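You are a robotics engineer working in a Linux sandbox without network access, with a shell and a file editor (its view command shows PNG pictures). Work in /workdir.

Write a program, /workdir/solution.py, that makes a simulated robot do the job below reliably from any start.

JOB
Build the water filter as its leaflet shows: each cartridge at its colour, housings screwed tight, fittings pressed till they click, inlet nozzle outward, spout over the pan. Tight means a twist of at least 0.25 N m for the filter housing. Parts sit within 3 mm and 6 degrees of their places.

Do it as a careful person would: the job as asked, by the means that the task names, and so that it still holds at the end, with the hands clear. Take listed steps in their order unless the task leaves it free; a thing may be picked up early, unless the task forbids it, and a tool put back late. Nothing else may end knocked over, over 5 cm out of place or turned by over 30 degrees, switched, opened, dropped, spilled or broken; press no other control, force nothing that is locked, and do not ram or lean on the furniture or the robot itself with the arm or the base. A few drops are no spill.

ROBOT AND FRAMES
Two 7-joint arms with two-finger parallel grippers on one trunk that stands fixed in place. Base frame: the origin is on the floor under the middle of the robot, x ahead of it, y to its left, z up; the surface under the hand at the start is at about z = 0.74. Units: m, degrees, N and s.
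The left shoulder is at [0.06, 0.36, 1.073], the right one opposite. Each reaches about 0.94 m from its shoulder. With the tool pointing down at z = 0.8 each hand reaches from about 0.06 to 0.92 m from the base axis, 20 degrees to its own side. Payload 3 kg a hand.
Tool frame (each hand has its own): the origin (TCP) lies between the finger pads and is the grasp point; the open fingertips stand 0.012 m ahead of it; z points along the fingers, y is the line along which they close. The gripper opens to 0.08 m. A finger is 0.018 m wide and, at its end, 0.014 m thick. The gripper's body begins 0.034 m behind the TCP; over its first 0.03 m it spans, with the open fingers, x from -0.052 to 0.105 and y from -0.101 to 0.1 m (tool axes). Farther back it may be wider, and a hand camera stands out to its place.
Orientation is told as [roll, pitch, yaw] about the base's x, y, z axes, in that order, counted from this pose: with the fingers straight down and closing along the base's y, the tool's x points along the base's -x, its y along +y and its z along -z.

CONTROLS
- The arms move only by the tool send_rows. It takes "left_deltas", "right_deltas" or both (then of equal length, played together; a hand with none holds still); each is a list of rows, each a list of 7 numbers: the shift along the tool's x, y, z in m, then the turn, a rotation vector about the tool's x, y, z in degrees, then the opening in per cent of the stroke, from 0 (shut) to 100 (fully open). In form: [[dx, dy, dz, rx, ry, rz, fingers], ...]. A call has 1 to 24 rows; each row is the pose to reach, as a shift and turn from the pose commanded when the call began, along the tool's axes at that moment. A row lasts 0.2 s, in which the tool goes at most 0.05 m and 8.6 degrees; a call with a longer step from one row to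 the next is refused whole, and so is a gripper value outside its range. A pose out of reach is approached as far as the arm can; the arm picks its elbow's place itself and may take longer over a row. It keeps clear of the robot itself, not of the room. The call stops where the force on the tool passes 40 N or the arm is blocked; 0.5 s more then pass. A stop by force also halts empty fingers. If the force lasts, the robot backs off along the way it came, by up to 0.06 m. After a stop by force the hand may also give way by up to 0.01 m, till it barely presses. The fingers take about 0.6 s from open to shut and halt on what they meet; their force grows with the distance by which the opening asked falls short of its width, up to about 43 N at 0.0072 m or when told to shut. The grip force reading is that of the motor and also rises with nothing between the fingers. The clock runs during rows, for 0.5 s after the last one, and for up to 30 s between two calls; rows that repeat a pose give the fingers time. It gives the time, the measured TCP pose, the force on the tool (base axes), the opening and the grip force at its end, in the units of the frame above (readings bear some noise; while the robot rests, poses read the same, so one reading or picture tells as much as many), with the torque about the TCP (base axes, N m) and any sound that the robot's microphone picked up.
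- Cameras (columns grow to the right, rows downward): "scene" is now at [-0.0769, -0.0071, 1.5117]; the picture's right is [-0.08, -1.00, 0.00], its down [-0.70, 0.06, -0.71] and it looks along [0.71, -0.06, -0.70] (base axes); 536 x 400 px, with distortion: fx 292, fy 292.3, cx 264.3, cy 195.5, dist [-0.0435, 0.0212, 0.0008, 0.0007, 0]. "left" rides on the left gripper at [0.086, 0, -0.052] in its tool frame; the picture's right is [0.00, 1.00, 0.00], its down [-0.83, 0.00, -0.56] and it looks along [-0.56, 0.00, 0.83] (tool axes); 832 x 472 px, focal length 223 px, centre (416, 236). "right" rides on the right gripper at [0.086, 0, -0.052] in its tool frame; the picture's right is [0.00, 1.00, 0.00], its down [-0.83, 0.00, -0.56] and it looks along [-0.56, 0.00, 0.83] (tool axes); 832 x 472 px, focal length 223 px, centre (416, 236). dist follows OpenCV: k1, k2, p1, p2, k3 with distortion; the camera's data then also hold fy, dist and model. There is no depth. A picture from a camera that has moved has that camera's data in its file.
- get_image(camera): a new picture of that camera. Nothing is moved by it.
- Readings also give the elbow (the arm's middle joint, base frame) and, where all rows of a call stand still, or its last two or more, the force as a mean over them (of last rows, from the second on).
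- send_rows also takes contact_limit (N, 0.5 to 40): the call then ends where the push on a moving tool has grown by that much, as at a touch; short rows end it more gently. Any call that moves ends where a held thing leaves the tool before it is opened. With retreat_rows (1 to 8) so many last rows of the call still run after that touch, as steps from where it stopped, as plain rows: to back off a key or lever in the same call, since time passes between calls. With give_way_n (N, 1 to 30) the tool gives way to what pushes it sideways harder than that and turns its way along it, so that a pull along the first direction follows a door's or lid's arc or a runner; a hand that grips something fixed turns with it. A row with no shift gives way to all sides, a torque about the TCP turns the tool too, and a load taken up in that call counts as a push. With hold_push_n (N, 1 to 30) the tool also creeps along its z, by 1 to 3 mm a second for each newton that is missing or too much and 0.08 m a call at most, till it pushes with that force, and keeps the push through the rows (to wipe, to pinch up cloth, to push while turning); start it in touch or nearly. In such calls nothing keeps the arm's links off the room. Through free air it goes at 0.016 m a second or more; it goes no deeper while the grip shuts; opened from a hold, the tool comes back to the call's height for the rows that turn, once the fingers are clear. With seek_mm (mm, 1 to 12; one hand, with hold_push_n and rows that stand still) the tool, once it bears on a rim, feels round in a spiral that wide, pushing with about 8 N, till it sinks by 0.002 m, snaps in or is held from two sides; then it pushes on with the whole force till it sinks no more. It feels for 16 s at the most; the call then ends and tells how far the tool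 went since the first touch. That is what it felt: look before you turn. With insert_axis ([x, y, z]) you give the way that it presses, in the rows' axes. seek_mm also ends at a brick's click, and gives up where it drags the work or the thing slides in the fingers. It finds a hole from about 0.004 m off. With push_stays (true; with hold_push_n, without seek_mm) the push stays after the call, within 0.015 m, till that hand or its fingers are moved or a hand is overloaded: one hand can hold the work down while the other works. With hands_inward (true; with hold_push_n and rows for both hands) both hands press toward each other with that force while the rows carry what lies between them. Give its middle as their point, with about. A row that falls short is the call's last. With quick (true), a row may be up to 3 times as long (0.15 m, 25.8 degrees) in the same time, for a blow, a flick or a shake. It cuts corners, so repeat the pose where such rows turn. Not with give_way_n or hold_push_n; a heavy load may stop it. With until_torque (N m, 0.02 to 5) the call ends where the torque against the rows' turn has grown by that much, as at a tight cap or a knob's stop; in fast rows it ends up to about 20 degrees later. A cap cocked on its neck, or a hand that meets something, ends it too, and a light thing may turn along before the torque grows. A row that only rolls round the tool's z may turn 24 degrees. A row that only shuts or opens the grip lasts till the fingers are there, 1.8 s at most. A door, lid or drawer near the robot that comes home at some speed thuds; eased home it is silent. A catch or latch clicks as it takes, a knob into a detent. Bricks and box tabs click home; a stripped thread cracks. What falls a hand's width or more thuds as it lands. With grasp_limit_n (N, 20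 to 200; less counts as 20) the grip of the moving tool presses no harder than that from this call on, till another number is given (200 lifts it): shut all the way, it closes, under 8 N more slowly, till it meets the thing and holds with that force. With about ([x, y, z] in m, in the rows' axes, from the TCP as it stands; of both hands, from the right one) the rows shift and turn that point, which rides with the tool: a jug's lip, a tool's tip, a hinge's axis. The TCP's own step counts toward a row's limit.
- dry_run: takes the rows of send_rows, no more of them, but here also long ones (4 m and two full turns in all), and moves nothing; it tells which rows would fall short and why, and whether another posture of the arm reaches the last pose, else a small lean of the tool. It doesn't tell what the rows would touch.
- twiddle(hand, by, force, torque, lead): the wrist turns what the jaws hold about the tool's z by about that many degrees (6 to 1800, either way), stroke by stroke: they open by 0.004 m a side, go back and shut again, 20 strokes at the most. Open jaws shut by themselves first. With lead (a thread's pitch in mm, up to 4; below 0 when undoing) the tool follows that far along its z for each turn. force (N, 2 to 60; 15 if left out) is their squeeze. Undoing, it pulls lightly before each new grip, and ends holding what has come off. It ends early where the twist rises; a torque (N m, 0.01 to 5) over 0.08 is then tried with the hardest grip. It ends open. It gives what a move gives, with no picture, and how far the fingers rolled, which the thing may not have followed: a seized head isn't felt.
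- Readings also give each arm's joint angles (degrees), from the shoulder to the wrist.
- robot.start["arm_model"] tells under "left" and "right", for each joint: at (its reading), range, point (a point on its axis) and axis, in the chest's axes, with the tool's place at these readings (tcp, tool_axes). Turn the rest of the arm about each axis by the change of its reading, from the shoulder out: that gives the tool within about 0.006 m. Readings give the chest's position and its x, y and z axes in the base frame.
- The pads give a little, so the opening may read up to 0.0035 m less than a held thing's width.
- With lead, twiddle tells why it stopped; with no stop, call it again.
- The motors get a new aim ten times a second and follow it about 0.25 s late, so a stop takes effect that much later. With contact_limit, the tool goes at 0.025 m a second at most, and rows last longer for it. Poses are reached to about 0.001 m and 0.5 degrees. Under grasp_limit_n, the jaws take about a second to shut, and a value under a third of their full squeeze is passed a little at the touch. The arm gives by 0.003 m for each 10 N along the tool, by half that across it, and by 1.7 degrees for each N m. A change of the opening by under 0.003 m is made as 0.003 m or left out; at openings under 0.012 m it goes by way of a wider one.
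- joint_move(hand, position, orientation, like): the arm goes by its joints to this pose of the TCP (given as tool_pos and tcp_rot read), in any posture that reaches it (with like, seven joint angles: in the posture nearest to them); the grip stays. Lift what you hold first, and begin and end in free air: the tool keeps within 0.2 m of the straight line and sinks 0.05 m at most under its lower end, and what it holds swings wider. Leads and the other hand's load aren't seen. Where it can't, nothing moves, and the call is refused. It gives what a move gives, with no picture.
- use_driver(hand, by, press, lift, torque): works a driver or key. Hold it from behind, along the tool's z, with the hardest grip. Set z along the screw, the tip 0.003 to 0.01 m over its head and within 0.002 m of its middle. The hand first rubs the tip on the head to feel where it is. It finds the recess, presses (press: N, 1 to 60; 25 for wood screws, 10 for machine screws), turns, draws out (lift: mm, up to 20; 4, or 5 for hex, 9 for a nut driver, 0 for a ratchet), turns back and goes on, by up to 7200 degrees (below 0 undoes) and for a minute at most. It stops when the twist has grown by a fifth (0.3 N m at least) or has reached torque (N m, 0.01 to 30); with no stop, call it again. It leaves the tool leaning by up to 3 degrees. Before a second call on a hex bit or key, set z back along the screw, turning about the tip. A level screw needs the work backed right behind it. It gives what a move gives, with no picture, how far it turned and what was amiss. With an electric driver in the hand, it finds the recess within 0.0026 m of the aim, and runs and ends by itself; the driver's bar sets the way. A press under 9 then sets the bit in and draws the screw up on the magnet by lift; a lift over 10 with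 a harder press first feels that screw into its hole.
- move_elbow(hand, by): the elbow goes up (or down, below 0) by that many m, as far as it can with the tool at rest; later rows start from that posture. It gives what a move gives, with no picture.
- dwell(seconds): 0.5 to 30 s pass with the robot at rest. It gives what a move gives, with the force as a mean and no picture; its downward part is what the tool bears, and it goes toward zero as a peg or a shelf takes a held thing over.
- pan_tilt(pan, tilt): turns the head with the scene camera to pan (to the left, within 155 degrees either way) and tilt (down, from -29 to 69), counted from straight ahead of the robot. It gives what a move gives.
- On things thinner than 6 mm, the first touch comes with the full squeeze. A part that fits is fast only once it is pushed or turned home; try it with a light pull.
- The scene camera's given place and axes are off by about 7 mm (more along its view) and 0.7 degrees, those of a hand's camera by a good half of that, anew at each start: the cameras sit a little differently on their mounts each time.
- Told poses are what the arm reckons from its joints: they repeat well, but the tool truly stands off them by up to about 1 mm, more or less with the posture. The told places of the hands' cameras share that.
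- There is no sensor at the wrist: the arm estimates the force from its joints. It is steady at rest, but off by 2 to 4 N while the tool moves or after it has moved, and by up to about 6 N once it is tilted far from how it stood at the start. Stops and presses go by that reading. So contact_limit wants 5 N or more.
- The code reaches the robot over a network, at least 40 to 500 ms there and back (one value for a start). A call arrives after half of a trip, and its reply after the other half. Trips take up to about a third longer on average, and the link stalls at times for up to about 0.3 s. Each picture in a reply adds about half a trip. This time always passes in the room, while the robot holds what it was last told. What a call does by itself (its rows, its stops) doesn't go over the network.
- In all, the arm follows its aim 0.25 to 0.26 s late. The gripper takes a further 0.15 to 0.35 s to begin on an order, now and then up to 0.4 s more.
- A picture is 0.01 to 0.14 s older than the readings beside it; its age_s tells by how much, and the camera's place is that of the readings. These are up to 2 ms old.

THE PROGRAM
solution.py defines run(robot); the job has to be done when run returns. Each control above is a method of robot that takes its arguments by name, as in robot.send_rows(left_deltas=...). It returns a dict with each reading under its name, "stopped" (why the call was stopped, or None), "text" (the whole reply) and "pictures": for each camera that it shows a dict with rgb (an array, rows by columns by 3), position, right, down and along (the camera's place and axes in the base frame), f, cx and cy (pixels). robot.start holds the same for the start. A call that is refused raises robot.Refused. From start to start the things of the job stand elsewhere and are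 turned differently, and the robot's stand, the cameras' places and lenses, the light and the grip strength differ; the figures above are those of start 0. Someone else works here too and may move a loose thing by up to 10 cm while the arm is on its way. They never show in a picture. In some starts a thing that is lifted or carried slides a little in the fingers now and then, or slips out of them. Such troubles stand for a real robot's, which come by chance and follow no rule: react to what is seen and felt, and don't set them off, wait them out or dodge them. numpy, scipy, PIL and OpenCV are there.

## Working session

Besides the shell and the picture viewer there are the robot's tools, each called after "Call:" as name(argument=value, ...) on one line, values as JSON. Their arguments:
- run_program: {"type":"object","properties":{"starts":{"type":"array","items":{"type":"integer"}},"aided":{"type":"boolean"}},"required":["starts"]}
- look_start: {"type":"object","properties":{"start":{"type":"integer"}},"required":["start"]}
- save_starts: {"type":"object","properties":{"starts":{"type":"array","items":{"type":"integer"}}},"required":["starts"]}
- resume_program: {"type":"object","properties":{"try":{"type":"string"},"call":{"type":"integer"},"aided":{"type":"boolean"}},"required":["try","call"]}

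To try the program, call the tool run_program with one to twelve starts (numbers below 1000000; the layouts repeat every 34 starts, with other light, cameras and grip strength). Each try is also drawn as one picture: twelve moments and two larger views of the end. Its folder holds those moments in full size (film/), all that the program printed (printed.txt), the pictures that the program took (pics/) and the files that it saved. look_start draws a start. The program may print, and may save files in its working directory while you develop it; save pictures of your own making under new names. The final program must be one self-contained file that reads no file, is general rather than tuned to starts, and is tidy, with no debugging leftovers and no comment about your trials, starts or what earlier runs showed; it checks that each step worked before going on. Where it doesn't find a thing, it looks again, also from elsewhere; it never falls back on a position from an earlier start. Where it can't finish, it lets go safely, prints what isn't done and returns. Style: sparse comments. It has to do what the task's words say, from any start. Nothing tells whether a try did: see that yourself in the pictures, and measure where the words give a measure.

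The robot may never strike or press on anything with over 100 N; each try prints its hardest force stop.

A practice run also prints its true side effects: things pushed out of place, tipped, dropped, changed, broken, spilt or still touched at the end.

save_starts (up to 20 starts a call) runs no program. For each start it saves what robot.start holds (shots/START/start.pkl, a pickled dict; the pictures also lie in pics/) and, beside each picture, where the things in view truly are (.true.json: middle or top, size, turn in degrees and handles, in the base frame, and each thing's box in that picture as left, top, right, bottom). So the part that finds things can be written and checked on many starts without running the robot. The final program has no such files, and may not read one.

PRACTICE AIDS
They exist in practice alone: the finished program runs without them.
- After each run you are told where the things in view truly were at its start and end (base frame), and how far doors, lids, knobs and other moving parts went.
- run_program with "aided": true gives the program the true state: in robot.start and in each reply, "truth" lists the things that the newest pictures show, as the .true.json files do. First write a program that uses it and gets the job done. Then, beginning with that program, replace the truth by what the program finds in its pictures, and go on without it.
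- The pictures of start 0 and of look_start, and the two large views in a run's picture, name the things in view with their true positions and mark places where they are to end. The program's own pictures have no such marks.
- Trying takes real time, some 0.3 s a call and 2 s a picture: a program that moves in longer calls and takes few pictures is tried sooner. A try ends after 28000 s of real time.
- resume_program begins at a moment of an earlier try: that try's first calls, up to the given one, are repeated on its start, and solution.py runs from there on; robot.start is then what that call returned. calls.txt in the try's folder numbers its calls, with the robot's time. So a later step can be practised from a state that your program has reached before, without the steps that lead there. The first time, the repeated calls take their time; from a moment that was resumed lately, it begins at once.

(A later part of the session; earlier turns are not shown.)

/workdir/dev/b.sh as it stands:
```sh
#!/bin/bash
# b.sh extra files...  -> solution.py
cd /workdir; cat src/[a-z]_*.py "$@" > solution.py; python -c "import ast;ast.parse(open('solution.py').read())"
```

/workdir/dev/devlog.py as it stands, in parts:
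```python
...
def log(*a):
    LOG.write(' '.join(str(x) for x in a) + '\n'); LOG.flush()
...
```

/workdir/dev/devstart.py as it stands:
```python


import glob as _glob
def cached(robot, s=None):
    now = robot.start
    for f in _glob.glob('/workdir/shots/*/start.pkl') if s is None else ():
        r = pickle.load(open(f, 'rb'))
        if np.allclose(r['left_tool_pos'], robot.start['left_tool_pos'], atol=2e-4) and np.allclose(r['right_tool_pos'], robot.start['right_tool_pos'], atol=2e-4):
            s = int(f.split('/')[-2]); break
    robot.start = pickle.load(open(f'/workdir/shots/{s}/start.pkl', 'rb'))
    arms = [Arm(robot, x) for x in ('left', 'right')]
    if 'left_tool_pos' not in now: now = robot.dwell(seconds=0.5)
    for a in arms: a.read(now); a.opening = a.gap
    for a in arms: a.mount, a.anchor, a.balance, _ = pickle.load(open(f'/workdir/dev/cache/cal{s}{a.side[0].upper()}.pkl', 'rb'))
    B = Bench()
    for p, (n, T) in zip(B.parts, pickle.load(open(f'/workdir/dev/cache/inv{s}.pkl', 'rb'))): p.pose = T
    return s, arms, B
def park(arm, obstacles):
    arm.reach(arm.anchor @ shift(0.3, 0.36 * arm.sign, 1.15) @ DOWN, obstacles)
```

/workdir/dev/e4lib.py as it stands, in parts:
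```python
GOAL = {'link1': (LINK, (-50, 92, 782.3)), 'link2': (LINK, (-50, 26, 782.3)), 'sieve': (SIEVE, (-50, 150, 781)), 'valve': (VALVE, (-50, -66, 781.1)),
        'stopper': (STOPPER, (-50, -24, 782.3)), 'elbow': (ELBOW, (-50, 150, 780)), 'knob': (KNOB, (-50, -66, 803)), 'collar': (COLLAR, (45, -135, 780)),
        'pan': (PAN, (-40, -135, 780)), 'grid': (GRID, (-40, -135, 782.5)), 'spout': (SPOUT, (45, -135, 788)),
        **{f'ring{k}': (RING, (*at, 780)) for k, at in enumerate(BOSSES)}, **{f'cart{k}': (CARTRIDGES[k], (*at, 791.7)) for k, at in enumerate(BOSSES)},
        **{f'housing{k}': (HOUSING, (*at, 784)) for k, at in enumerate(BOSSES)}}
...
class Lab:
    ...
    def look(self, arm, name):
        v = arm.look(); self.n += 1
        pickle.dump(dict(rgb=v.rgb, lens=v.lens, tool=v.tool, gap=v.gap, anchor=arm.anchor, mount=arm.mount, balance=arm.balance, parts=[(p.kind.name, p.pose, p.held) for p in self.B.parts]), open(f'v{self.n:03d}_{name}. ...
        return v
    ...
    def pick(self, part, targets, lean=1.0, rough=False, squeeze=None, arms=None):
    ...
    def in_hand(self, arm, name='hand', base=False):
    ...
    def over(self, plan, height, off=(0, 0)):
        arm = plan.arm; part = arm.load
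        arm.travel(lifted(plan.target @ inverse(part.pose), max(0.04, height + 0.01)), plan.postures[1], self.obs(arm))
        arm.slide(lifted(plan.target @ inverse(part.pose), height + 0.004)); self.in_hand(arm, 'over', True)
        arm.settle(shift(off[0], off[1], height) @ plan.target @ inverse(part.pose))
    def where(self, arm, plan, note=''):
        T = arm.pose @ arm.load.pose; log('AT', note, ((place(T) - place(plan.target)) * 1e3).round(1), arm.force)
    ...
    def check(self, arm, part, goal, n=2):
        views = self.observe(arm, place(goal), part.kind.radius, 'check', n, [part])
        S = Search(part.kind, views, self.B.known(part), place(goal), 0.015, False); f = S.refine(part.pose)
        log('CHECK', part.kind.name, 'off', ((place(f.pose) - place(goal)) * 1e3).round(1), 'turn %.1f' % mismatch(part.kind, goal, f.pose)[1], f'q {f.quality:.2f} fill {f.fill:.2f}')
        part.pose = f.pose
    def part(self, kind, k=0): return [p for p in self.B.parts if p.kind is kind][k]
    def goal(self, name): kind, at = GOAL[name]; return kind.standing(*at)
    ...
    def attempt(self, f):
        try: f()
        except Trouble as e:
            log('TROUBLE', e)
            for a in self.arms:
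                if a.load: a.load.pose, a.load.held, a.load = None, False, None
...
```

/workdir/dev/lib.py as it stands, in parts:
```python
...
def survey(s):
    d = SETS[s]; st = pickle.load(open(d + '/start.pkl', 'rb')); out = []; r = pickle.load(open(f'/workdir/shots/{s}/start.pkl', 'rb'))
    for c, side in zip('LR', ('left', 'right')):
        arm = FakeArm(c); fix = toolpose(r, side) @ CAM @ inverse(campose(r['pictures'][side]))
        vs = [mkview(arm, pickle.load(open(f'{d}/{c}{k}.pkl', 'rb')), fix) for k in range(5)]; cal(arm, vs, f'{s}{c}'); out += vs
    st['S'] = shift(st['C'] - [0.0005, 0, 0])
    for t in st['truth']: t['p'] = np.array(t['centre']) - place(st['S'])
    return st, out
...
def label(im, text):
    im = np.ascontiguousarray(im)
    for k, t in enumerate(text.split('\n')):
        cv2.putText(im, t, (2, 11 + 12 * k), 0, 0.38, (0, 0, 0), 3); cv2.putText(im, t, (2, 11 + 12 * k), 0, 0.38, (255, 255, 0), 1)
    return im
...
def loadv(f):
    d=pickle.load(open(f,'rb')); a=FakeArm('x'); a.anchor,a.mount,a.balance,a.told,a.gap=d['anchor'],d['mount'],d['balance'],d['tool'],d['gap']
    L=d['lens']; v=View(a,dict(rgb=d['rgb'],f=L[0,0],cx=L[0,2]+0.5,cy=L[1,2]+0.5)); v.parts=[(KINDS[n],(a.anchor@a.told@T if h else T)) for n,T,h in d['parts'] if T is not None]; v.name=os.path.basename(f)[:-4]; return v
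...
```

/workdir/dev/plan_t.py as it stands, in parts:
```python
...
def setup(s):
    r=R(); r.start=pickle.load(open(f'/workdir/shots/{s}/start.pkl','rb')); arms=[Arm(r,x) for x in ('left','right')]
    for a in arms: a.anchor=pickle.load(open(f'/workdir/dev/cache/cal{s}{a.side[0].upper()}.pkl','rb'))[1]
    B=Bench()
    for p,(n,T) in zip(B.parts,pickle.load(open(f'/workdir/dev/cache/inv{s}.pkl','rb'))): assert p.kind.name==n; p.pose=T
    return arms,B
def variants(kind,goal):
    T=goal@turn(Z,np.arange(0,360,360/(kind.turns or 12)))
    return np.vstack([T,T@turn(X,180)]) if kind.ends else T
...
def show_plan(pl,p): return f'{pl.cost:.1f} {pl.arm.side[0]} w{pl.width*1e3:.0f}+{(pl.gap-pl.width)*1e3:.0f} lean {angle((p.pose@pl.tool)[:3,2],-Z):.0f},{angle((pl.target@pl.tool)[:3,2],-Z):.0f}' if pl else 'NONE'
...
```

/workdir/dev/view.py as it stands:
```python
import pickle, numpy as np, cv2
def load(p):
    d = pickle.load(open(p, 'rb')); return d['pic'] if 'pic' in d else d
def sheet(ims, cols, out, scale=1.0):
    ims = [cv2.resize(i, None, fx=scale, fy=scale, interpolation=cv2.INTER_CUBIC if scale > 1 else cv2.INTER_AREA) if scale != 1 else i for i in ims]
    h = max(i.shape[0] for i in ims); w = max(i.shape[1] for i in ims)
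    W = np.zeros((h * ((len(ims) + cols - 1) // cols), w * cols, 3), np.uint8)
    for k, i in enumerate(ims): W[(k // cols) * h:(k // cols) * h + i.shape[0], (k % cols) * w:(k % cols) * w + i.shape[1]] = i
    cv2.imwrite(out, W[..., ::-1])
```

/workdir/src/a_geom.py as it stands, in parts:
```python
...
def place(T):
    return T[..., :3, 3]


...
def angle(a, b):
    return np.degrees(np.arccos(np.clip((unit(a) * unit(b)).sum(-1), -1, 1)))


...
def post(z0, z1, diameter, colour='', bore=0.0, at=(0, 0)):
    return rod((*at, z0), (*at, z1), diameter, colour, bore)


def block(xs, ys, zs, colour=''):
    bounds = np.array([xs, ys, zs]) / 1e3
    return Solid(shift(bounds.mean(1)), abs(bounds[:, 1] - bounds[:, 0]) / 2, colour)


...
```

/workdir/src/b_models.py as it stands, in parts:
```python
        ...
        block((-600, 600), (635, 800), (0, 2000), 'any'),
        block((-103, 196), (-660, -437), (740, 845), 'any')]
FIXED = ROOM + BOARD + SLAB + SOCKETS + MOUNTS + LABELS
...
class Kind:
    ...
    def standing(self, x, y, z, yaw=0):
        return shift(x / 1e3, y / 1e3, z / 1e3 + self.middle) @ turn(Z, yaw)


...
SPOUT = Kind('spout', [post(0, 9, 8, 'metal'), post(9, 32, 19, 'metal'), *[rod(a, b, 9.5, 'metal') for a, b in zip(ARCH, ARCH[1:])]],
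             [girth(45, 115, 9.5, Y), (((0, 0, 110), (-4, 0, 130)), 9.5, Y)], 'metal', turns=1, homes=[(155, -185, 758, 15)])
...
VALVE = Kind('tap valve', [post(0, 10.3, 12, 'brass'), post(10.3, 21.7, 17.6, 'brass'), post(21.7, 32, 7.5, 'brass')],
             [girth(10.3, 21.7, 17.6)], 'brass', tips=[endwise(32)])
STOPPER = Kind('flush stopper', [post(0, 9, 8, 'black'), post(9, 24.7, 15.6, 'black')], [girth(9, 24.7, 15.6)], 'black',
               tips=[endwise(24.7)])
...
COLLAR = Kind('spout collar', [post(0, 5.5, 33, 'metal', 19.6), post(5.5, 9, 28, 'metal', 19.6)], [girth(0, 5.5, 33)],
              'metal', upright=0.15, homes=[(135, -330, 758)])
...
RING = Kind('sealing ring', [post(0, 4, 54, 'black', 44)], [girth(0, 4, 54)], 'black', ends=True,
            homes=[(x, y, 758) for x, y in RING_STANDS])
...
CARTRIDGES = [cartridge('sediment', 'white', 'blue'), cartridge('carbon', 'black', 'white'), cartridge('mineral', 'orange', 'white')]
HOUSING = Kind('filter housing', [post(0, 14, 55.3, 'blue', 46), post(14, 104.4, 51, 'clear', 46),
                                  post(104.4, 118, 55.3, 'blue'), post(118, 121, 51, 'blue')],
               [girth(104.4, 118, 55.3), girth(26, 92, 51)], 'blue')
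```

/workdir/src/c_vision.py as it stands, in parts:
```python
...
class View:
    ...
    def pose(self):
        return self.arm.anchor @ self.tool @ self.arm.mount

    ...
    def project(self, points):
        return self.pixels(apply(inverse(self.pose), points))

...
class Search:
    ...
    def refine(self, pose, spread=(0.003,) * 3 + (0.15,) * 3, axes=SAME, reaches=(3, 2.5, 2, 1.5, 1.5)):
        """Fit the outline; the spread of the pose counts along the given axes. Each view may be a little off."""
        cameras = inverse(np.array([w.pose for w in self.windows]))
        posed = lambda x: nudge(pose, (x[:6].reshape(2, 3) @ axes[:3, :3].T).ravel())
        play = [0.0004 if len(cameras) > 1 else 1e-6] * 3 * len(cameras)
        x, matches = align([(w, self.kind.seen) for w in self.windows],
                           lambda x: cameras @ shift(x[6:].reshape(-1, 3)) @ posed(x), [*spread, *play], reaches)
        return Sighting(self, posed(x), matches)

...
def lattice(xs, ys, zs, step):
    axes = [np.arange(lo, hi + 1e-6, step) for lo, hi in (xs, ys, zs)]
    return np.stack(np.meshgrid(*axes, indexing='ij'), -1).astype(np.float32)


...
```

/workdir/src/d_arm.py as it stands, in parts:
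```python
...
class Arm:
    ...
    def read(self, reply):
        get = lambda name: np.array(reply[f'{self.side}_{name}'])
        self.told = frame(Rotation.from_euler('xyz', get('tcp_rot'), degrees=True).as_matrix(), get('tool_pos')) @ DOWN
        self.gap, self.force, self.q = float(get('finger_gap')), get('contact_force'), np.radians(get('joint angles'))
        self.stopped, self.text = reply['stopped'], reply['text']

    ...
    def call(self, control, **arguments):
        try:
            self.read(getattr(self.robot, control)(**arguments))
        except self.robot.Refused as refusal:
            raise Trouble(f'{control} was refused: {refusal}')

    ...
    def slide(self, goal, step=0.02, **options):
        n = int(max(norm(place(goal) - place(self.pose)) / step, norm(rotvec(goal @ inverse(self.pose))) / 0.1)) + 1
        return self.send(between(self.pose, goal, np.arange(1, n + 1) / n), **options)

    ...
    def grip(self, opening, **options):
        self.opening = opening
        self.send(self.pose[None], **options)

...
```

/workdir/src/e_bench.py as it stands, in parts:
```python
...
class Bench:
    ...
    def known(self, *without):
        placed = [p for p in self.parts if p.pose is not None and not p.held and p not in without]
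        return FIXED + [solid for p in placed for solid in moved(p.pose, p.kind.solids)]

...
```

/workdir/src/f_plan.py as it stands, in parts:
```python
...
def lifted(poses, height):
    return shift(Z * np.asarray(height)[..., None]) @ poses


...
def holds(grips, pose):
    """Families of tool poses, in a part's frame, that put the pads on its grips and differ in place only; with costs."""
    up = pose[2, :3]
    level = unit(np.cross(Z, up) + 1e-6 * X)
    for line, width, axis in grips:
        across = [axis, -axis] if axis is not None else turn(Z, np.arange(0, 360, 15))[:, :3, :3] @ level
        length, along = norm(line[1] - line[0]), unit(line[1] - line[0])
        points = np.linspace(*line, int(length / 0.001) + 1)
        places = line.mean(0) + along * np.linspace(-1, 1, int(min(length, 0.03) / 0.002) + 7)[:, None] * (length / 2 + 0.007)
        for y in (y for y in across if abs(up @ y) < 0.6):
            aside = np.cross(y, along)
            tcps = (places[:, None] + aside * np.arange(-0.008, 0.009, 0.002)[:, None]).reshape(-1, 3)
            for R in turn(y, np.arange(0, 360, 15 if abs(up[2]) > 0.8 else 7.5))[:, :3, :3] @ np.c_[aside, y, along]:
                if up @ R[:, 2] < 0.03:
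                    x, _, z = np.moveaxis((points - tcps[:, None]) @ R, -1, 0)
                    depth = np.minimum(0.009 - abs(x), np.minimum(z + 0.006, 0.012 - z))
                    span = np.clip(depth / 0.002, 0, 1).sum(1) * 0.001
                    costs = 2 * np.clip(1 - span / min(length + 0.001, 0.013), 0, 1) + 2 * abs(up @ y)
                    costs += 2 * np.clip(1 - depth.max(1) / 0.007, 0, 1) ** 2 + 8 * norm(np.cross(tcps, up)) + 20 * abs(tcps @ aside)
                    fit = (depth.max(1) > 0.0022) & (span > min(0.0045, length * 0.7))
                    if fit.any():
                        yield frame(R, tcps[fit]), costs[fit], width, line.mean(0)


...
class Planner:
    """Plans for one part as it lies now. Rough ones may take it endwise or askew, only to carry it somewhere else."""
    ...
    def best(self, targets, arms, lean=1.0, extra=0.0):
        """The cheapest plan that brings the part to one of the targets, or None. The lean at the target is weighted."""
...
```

View /tmp/bin.png

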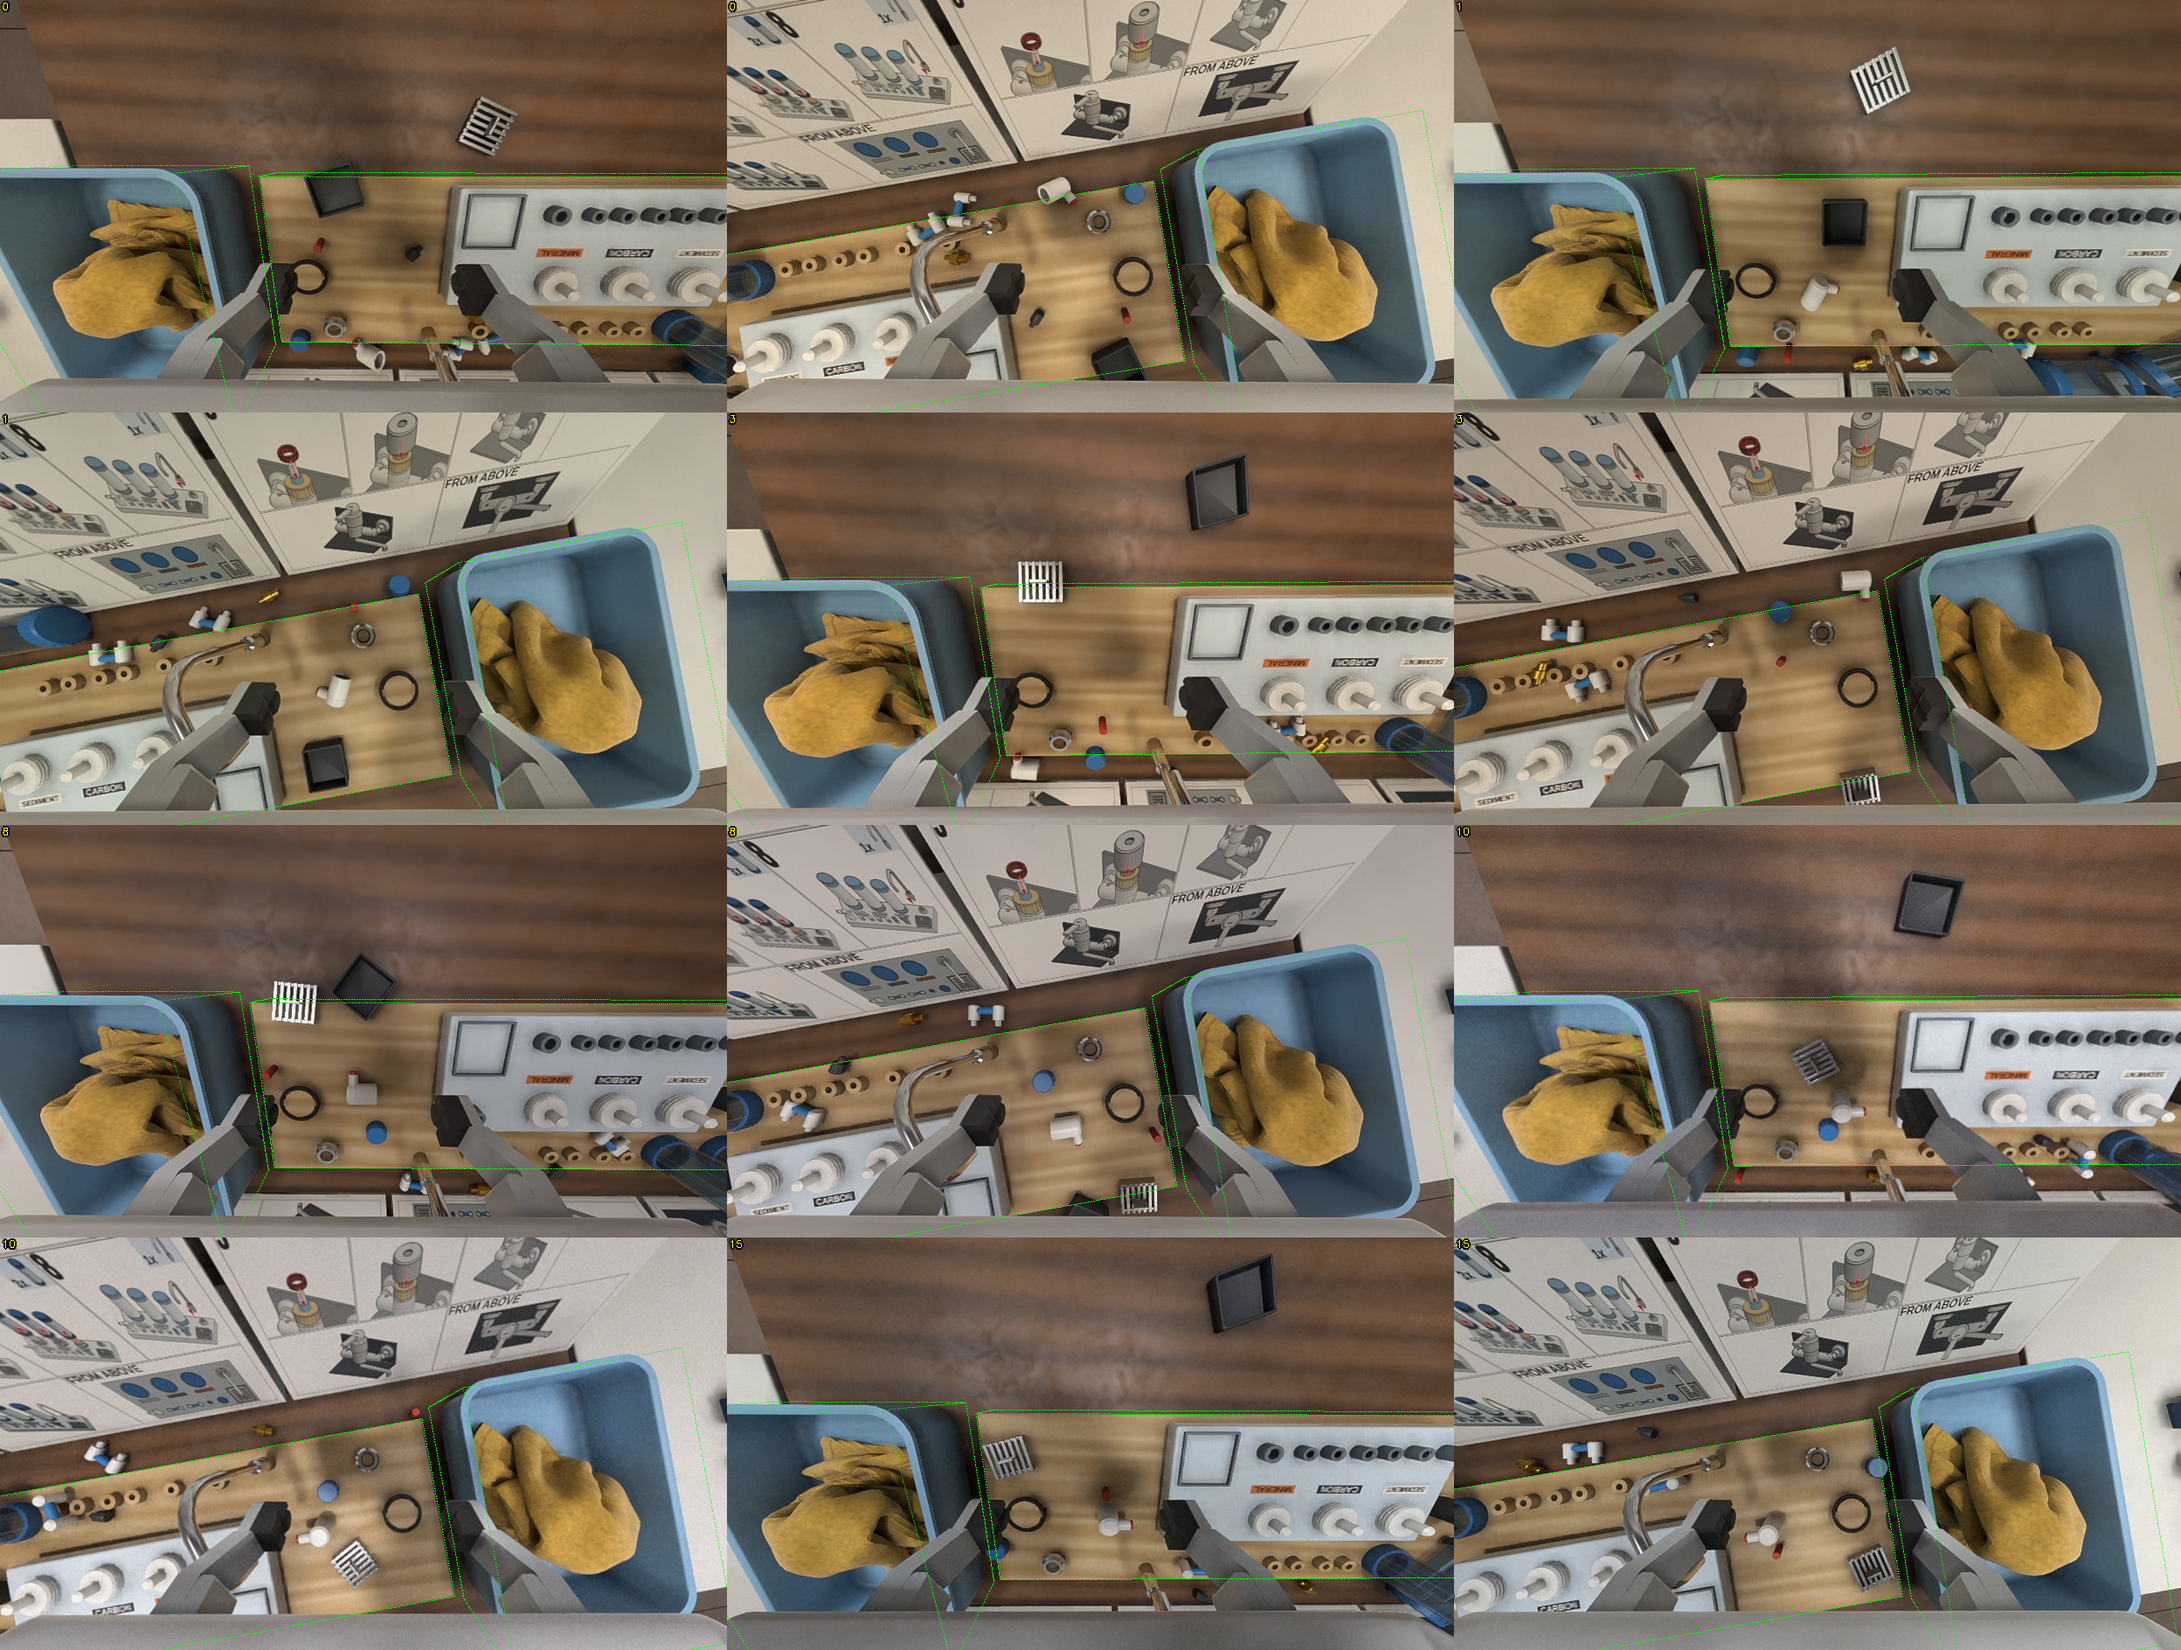

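```bash
cd /workdir; export OMP_NUM_THREADS=1 OPENBLAS_NUM_THREADS=1; ls runs/012_start15/*.pkl; cat > /tmp/bin.py <<'E'
import sys; sys.path.insert(0,'/workdir/dev')
from lib import *
st,V=survey(15)
h=loadv(sorted(glob.glob('/workdir/runs/012_start15/v*hover.pkl'))[-1])
print(place(h.pose))
views=[V[6],V[7],V[8],V[9],h]
ims=[]
# ortho views at candidate rim heights
for z in (0.825,0.832,0.839):
    row=[]
    g=lattice((-0.13,0.23),(-0.47,-0.41),(z,z),0.0005)[:,:,0]
    for v in views:
        im=cv2.remap(v.rgb,v.project(g).astype(np.float32),None,cv2.INTER_CUBIC)
        for y in (-0.46,-0.45,-0.44,-0.43):
            im[::4,int(round((y+0.47)/0.0005))]=(255,0,0)
        ims.append(label(im,f'{z}'))
sheet(ims,15,'/tmp/bin.png')
E
python /tmp/bin.py
```

```text
runs/012_start15/v001_hover.pkl
runs/012_start15/v002_hand.pkl
runs/012_start15/v003_over.pkl
runs/012_start15/v004_check.pkl
runs/012_start15/v005_check.pkl
runs/012_start15/v006_hover.pkl
runs/012_start15/v007_hand.pkl
runs/012_start15/v008_over.pkl
runs/012_start15/v009_check.pkl
runs/012_start15/v010_check.pkl
runs/012_start15/v011_hover.pkl
[ 0.097 -0.458  0.896]
```

View /tmp/bin.png

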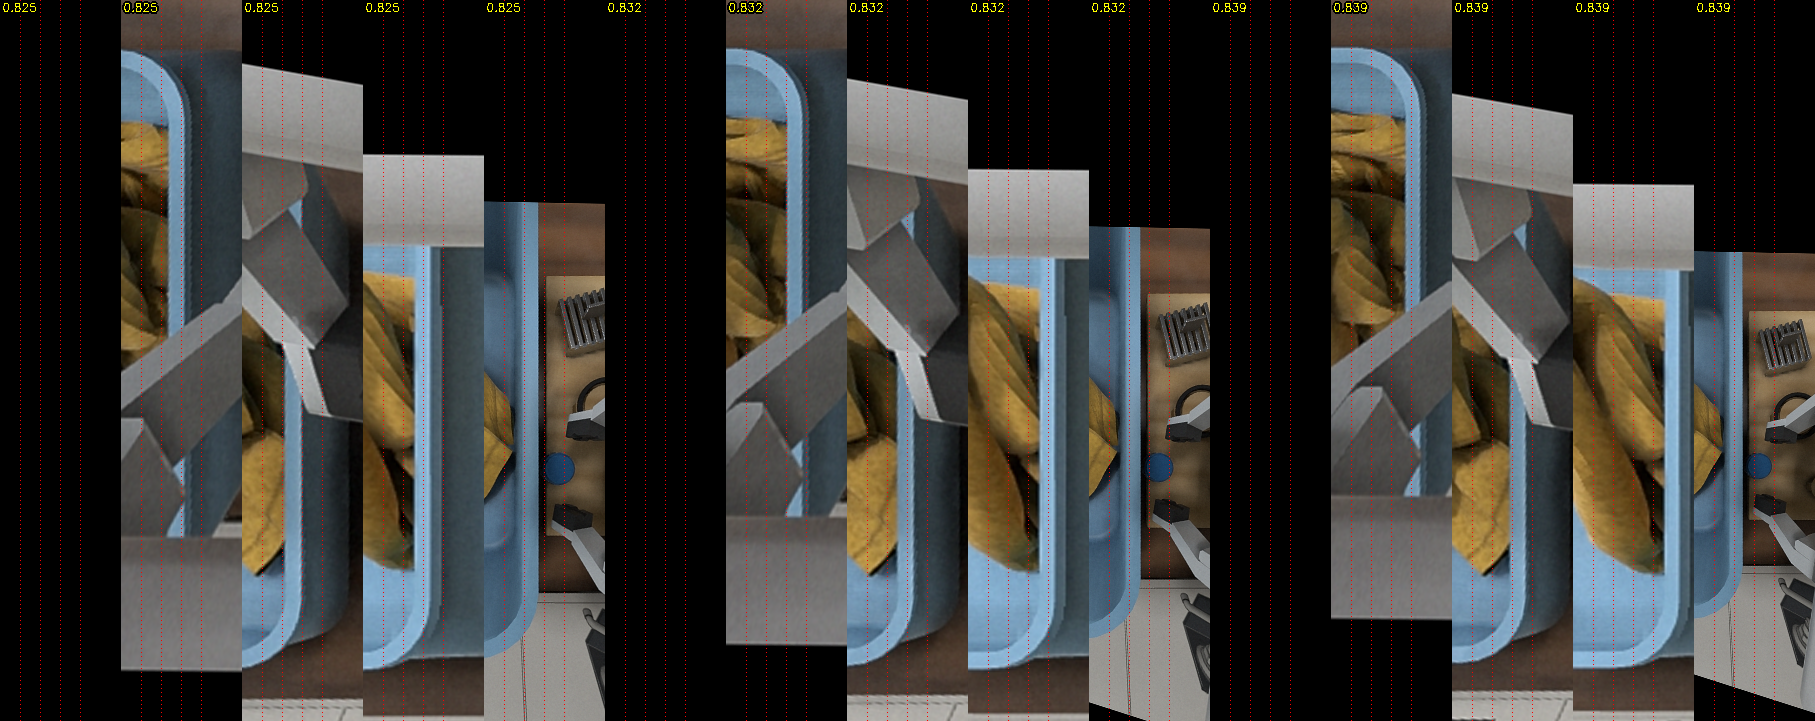

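```bash
cd /workdir; python - <<'E'
import re
s=open('src/b_models.py').read()
s=s.replace("""        block((-103, 196), (-660, -437), (740, 845), 'any')]""","""        block((-74, 169), (-660, -441), (740, 820), 'any'), block((-107, 202), (-660, -474), (740, 840), 'any'),
        *[post(740, 820, 66, 'any', at=(x, -474)) for x in (-74, 169)]]""")
open('src/b_models.py','w').write(s)
s=open('src/f_plan.py').read()
s=s.replace("""np.linspace(-1, 1, int(min(length, 0.03) / 0.002) + 7)[:, None] * (length / 2 + 0.007)""","""np.linspace(-1, 1, int(min(length, 0.03) / 0.002) + 10)[:, None] * (length / 2 + 0.0095)""")
s=s.replace("(span > min(0.0045, length * 0.7))","(span > min(0.0045, length * 0.55))")
open('src/f_plan.py','w').write(s)
s=open('src/c_vision.py').read()
s=s.replace('''        """Fit the outline; the spread of the pose counts along the given axes. Each view may be a little off."""
''','''        """Fit the outline; the spread of the pose counts along the given axes. Each view may be a little off."""
        if not self.windows:
            return None
''')
open('src/c_vision.py','w').write(s)
E
export OMP_NUM_THREADS=1 OPENBLAS_NUM_THREADS=1
cat > /tmp/t.py <<'E'
import sys; sys.path.insert(0,'/workdir/dev')
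from plan_t import *
arms,B=setup(8)
for p in B.parts:
    if p.kind is RING:
        t=time.time(); P=Planner(p,B.known(p)); pl=P.best(variants(RING,RING.standing(40,40,781.5)),[(a,0) for a in arms],3); print(show_plan(pl,p),pl and place(pl.tool),time.time()-t)
for s in (0,1,2,3,4,5,8,10,14,15):
    arms,B=setup(s)
    print(s,'; '.join(f"{p.kind.name.split()[-1][:4]} {int(p.pose[0,3]*1e3)},{int(p.pose[1,3]*1e3)} {angle(p.pose[:3,2],Z):.0f}" if p.pose is not None else p.kind.name+' MISSING' for p in B.parts if p.kind not in (RING,COLLAR,SPOUT)+tuple(CARTRIDGES)))
E
python /tmp/t.py
```

```text
2.0 l w54+16 lean 2,0 [0.    0.    0.009] 1.7447855472564697
2.0 r w54+16 lean 1,0 [0.    0.    0.009] 1.8166615962982178
1.9 r w54+16 lean 1,0 [0.    0.    0.009] 1.6795344352722168
0 hous 171,275 88; hous 136,188 0; hous 88,400 90; pan -74,-322 1; knob 165,-386 1; tube 167,-81 91; tube 185,-137 90; grid -147,-140 0; elbo 190,-276 131; siev -1,-345 2; valv 117,-118 89; stop 11,-216 89
1 hous 223,130 89; hous 178,273 98; hous 182,354 97; pan -35,-245 1; knob 195,-393 16; tube 175,29 92; tube 197,-115 68; grid -196,-207 0; elbo 67,-282 90; siev 175,-325 178; valv 215,-205 93; stop 175,-39 90
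2 hous 161,171 89; hous 136,277 0; hous 154,375 89; pan -50,-277 2; knob 34,-292 1; tube 208,75 90; tube 183,29 82; grid -72,-369 0; elbo 96,-279 92; siev 175,-401 2; valv 111,31 90; stop 194,-44 91
3 hous 136,189 0; hous 130,259 90; hous 105,384 89; pan -191,-142 1; knob 174,-277 1; tube 204,39 91; tube 118,8 90; grid -97,-343 12; elbo 199,-389 90; siev 106,-267 3; valv 150,66 87; stop 219,-146 92
4 hous 212,169 90; hous 127,305 89; hous 148,399 91; pan -14,-278 1; knob 154,-395 1; tube 122,16 91; tube 133,-145 90; grid -204,-178 0; elbo 152,-273 91; siev 96,-399 178; valv 195,56 89; stop 198,-88 92
5 hous 141,289 89; hous 169,204 88; hous 210,398 90; pan -62,-243 1; knob 185,-261 35; tube 192,128 89; tube 191,7 90; grid -149,-330 0; elbo 159,-404 89; siev 192,-357 1; valv 171,-110 90; stop 175,70 91
8 hous 136,276 0; hous 160,364 91; hous 136,189 0; pan -108,-276 9; knob 100,-256 2; tube 209,-186 89; tube 113,97 89; grid -90,-360 3; elbo 32,-277 90; siev 0,-398 2; valv 223,-77 92; stop 176,29 93
10 hous 193,289 95; hous 136,189 0; hous 138,399 89; pan -194,-156 0; knob 100,-266 1; tube 208,52 91; tube 144,109 1; grid -9,-285 0; elbo 50,-249 1; siev 189,-409 2; valv 204,-184 87; stop 124,65 85
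14 hous 161,264 89; hous 136,188 0; hous 160,363 89; pan -115,-276 9; knob 80,-259 2; tube 176,-11 74; tube 194,53 90; grid -151,-121 0; elbo 3,-215 90; siev 190,-267 1; valv 193,117 110; stop 204,-214 90
15 hous 190,355 95; hous 136,188 0; hous 153,260 91; pan -220,-107 0; knob 108,-411 1; tube 200,11 89; tube 135,-114 5; grid -33,-380 0; elbo 50,-250 1; siev 16,-253 2; valv 194,89 92; stop 216,-85 92
```

```bash
cd /workdir; cat > dev/e8.py <<'E'


def ramp(L, arm, plan, forces, step=0.001):
    for f in forces:
        arm.slide(lifted(arm.pose, -0.012), step, contact_limit=f); L.where(arm, plan, f'ramp {f}')
        if 'heard' in arm.text: break

def fit(L, name, k, height, forces=(), spare=0.014, screw=None, **o):
    kind = GOAL[name][0]; part = L.part(kind, k); goal = L.goal(name); log('=====', name)
    if kind is RING: goal = lifted(goal, 0.0015)
    plan = L.pick(part, variants(kind, goal), **o); arm = plan.arm
    L.in_hand(arm); L.over(plan, height); L.where(arm, plan, 'start')
    if kind is HOUSING:
        arm.slide(lifted(arm.pose, -height + 0.02), 0.005, contact_limit=5); height = 0.02; L.where(arm, plan, 'mid'); L.look(arm, 'mid')
    arm.slide(lifted(arm.pose, -height - (0.006 if kind is not RING else 0)), 0.0015, contact_limit=5); L.where(arm, plan, 'touch')
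    ramp(L, arm, plan, forces)
    if screw:
        for kw in screw:
            arm.call('twiddle', hand=arm.side, **kw); L.where(arm, plan, f'twiddle'); log(arm.text); L.look(arm, 'tw')
    part.pose, part.held, arm.load = arm.pose @ part.pose, False, None
    arm.grip(min(0.08, plan.width + spare)); arm.slide(lifted(arm.pose, 0.02), 0.004); arm.slide(lifted(arm.pose, 0.03))
    L.check(arm, part, plan.target)

def run(robot):
    L = Lab(robot)
    if L.s == 8:
        for k, squeeze in enumerate((0.001, 0.003, None)):
            L.attempt(lambda: fit(L, f'ring{k}', k, 0.032, squeeze=squeeze, lean=3))
        for k in (0, 1):
            L.attempt(lambda: fit(L, f'cart{k}', 0, 0.022, lean=3))
        hs = [k for k in range(3) if L.part(HOUSING, k).pose[2, 2] > 0.9]
        L.attempt(lambda: fit(L, 'housing0', hs[0], 0.11, (8,), screw=[dict(by=360, force=20, torque=0.35, lead=2)] * 3, lean=5))
        L.attempt(lambda: fit(L, 'housing1', hs[1], 0.11, (), screw=[dict(by=1080, force=30, torque=0.4, lead=3)] * 2, lean=5))
    else:
        L.attempt(lambda: fit(L, 'valve', 0, 0.012, (8, 14, 20, 26)))
        L.attempt(lambda: fit(L, 'stopper', 0, 0.012, (8, 14, 20, 26)))
        L.attempt(lambda: fit(L, 'knob', 0, 0.015, (8, 14, 20, 26), lean=3))
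        L.attempt(lambda: fit(L, 'collar', 0, 0.02, lean=3))
        L.attempt(lambda: fit(L, 'spout', 0, 0.012, (8, 14, 20, 26), lean=3))
E
dev/b.sh dev/devlog.py dev/devstart.py dev/e4lib.py dev/e8.py
export OMP_NUM_THREADS=1 OPENBLAS_NUM_THREADS=1
cat > /tmp/t.py <<'E'
import sys; sys.path.insert(0,'/workdir/dev')
from plan_t import *
for s in (0,2,3,10):
    arms,B=setup(s)
    for p in B.parts:
        if p.kind in (VALVE,STOPPER):
            t=time.time(); P=Planner(p,B.known(p)); pl=P.best(variants(p.kind,p.kind.standing(*GOAL[p.kind])),[(a,0) for a in arms]); print(s,p.kind.name,show_plan(pl,p),time.time()-t)
E
python /tmp/t.py
```

```text
0 tap valve NONE 0.5510134696960449
0 flush stopper NONE 0.6156949996948242
2 tap valve 3.9 l w18+16 lean 8,82 1.3070862293243408
2 flush stopper NONE 0.2760579586029053
3 tap valve NONE 0.3915092945098877
3 flush stopper NONE 0.13245487213134766
10 tap valve NONE 0.15863537788391113
10 flush stopper NONE 0.469653844833374
```

Call:
run_program(starts=[8,2])

```text
start 8: the program ran to its end; ended at 461 s after 232 calls; force stops 0; side effects: pf housing2 on the floor; picture: runs/014_start8/film.png
truly, at the start (base frame, m): sealing ring middle [0.583, 0.285, 0.76], turned -90.0 degrees; sediment cartridge middle [0.652, 0.242, 0.796], turned -165.0 degrees; sealing ring middle [0.583, 0.195, 0.76], turned -90.0 degrees; carbon cartridge middle [0.668, 0.174, 0.796], turned -90.0 degrees; sealing ring middle [0.678, -0.42, 0.76], turned -90.0 degrees; mineral cartridge middle [0.659, 0.329, 0.796], turned 134.0 degrees; inlet sieve middle [0.628, -0.454, 0.762], turned -22.0 degrees; drip pan middle [0.519, -0.331, 0.755], turned -127.0 degrees; drip grid middle [0.537, -0.416, 0.757], turned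 -6.0 degrees; spout collar middle [0.763, -0.385, 0.762], turned -90.0 degrees; filter housing middle [0.788, 0.31, 0.775], turned 0.0 degrees; filter housing middle [0.765, 0.222, 0.809], turned -90.0 degrees; filter housing middle [0.765, 0.134, 0.809], turned -90.0 degrees; link tube middle [0.838, -0.241, 0.747], turned 79.0 degrees; link tube middle [0.741, 0.042, 0.756], turned 54.0 degrees; inlet elbow middle [0.652, -0.333, 0.76], turned -1.0 degrees
truly, at the end (base frame, m): sealing ring middle [0.583, 0.286, 0.76], turned -85.0 degrees; sediment cartridge middle [0.667, 0.07, 0.838], turned -169.0 degrees; sealing ring middle [0.583, 0.196, 0.76], turned -90.0 degrees; carbon cartridge middle [0.667, -0.015, 0.838], turned -79.0 degrees; sealing ring middle [0.677, -0.419, 0.76], turned -87.0 degrees; mineral cartridge middle [0.659, 0.329, 0.796], turned 134.0 degrees; inlet sieve middle [0.628, -0.454, 0.762], turned -22.0 degrees; drip pan middle [0.519, -0.331, 0.755], turned -127.0 degrees; drip grid middle [0.537, -0.416, 0.757], turned -6.0 degrees; spout collar middle [0.763, -0.385, 0.762], turned -90.0 degrees; filter housing middle [0.788, 0.31, 0.775], turned 0.0 degrees; filter housing middle [0.668, 0.07, 0.844], turned 74.0 degrees; filter housing middle [0.444, -0.136, 0.773], turned 21.0 degrees; link tube middle [0.838, -0.241, 0.747], turned 79.0 degrees; link tube middle [0.741, 0.042, 0.756], turned 54.0 degrees; inlet elbow middle [0.652, -0.333, 0.76], turned -1.0 degrees

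start 2: the program ran to its end; ended at 233 s after 153 calls; force stops 0; side effects: none; picture: runs/014_start2/film.png
truly, at the start (base frame, m): sealing ring middle [0.583, 0.335, 0.76], turned -90.0 degrees; sediment cartridge middle [0.702, 0.284, 0.796], turned -152.0 degrees; sealing ring middle [0.583, 0.245, 0.76], turned -90.0 degrees; carbon cartridge middle [0.699, 0.22, 0.796], turned 44.0 degrees; sealing ring middle [0.678, -0.37, 0.76], turned -90.0 degrees; mineral cartridge middle [0.668, 0.36, 0.796], turned -90.0 degrees; inlet sieve middle [0.802, -0.405, 0.762], turned -179.0 degrees; drip pan middle [0.577, -0.283, 0.758], turned 116.0 degrees; drip grid middle [0.556, -0.374, 0.761], turned 26.0 degrees; spout collar middle [0.763, -0.335, 0.762], turned -90.0 degrees; filter housing middle [0.783, 0.371, 0.775], turned 0.0 degrees; filter housing middle [0.765, 0.272, 0.809], turned -90.0 degrees; filter housing middle [0.79, 0.166, 0.775], turned 0.0 degrees; link tube middle [0.811, 0.024, 0.753], turned -166.0 degrees; link tube middle [0.837, 0.07, 0.747], turned -159.0 degrees; inlet elbow middle [0.716, -0.282, 0.76], turned -17.0 degrees
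truly, at the end (base frame, m): sealing ring middle [0.583, 0.335, 0.76], turned -90.0 degrees; sediment cartridge middle [0.702, 0.284, 0.796], turned -152.0 degrees; sealing ring middle [0.583, 0.245, 0.76], turned -90.0 degrees; carbon cartridge middle [0.699, 0.22, 0.796], turned 44.0 degrees; sealing ring middle [0.678, -0.37, 0.76], turned -90.0 degrees; mineral cartridge middle [0.668, 0.36, 0.796], turned -90.0 degrees; drip pan middle [0.577, -0.283, 0.758], turned 116.0 degrees; drip grid middle [0.556, -0.374, 0.761], turned 26.0 degrees; spout collar middle [0.672, -0.14, 0.783], turned -90.0 degrees; filter housing middle [0.783, 0.371, 0.775], turned 0.0 degrees; filter housing middle [0.765, 0.272, 0.809], turned -90.0 degrees; filter housing middle [0.79, 0.166, 0.775], turned 0.0 degrees; link tube middle [0.811, 0.024, 0.753], turned -166.0 degrees; link tube middle [0.837, 0.07, 0.747], turned -159.0 degrees; inlet elbow middle [0.716, -0.282, 0.76], turned -17.0 degrees; flush stopper middle [0.822, -0.049, 0.748], turned 38.0 degrees
```

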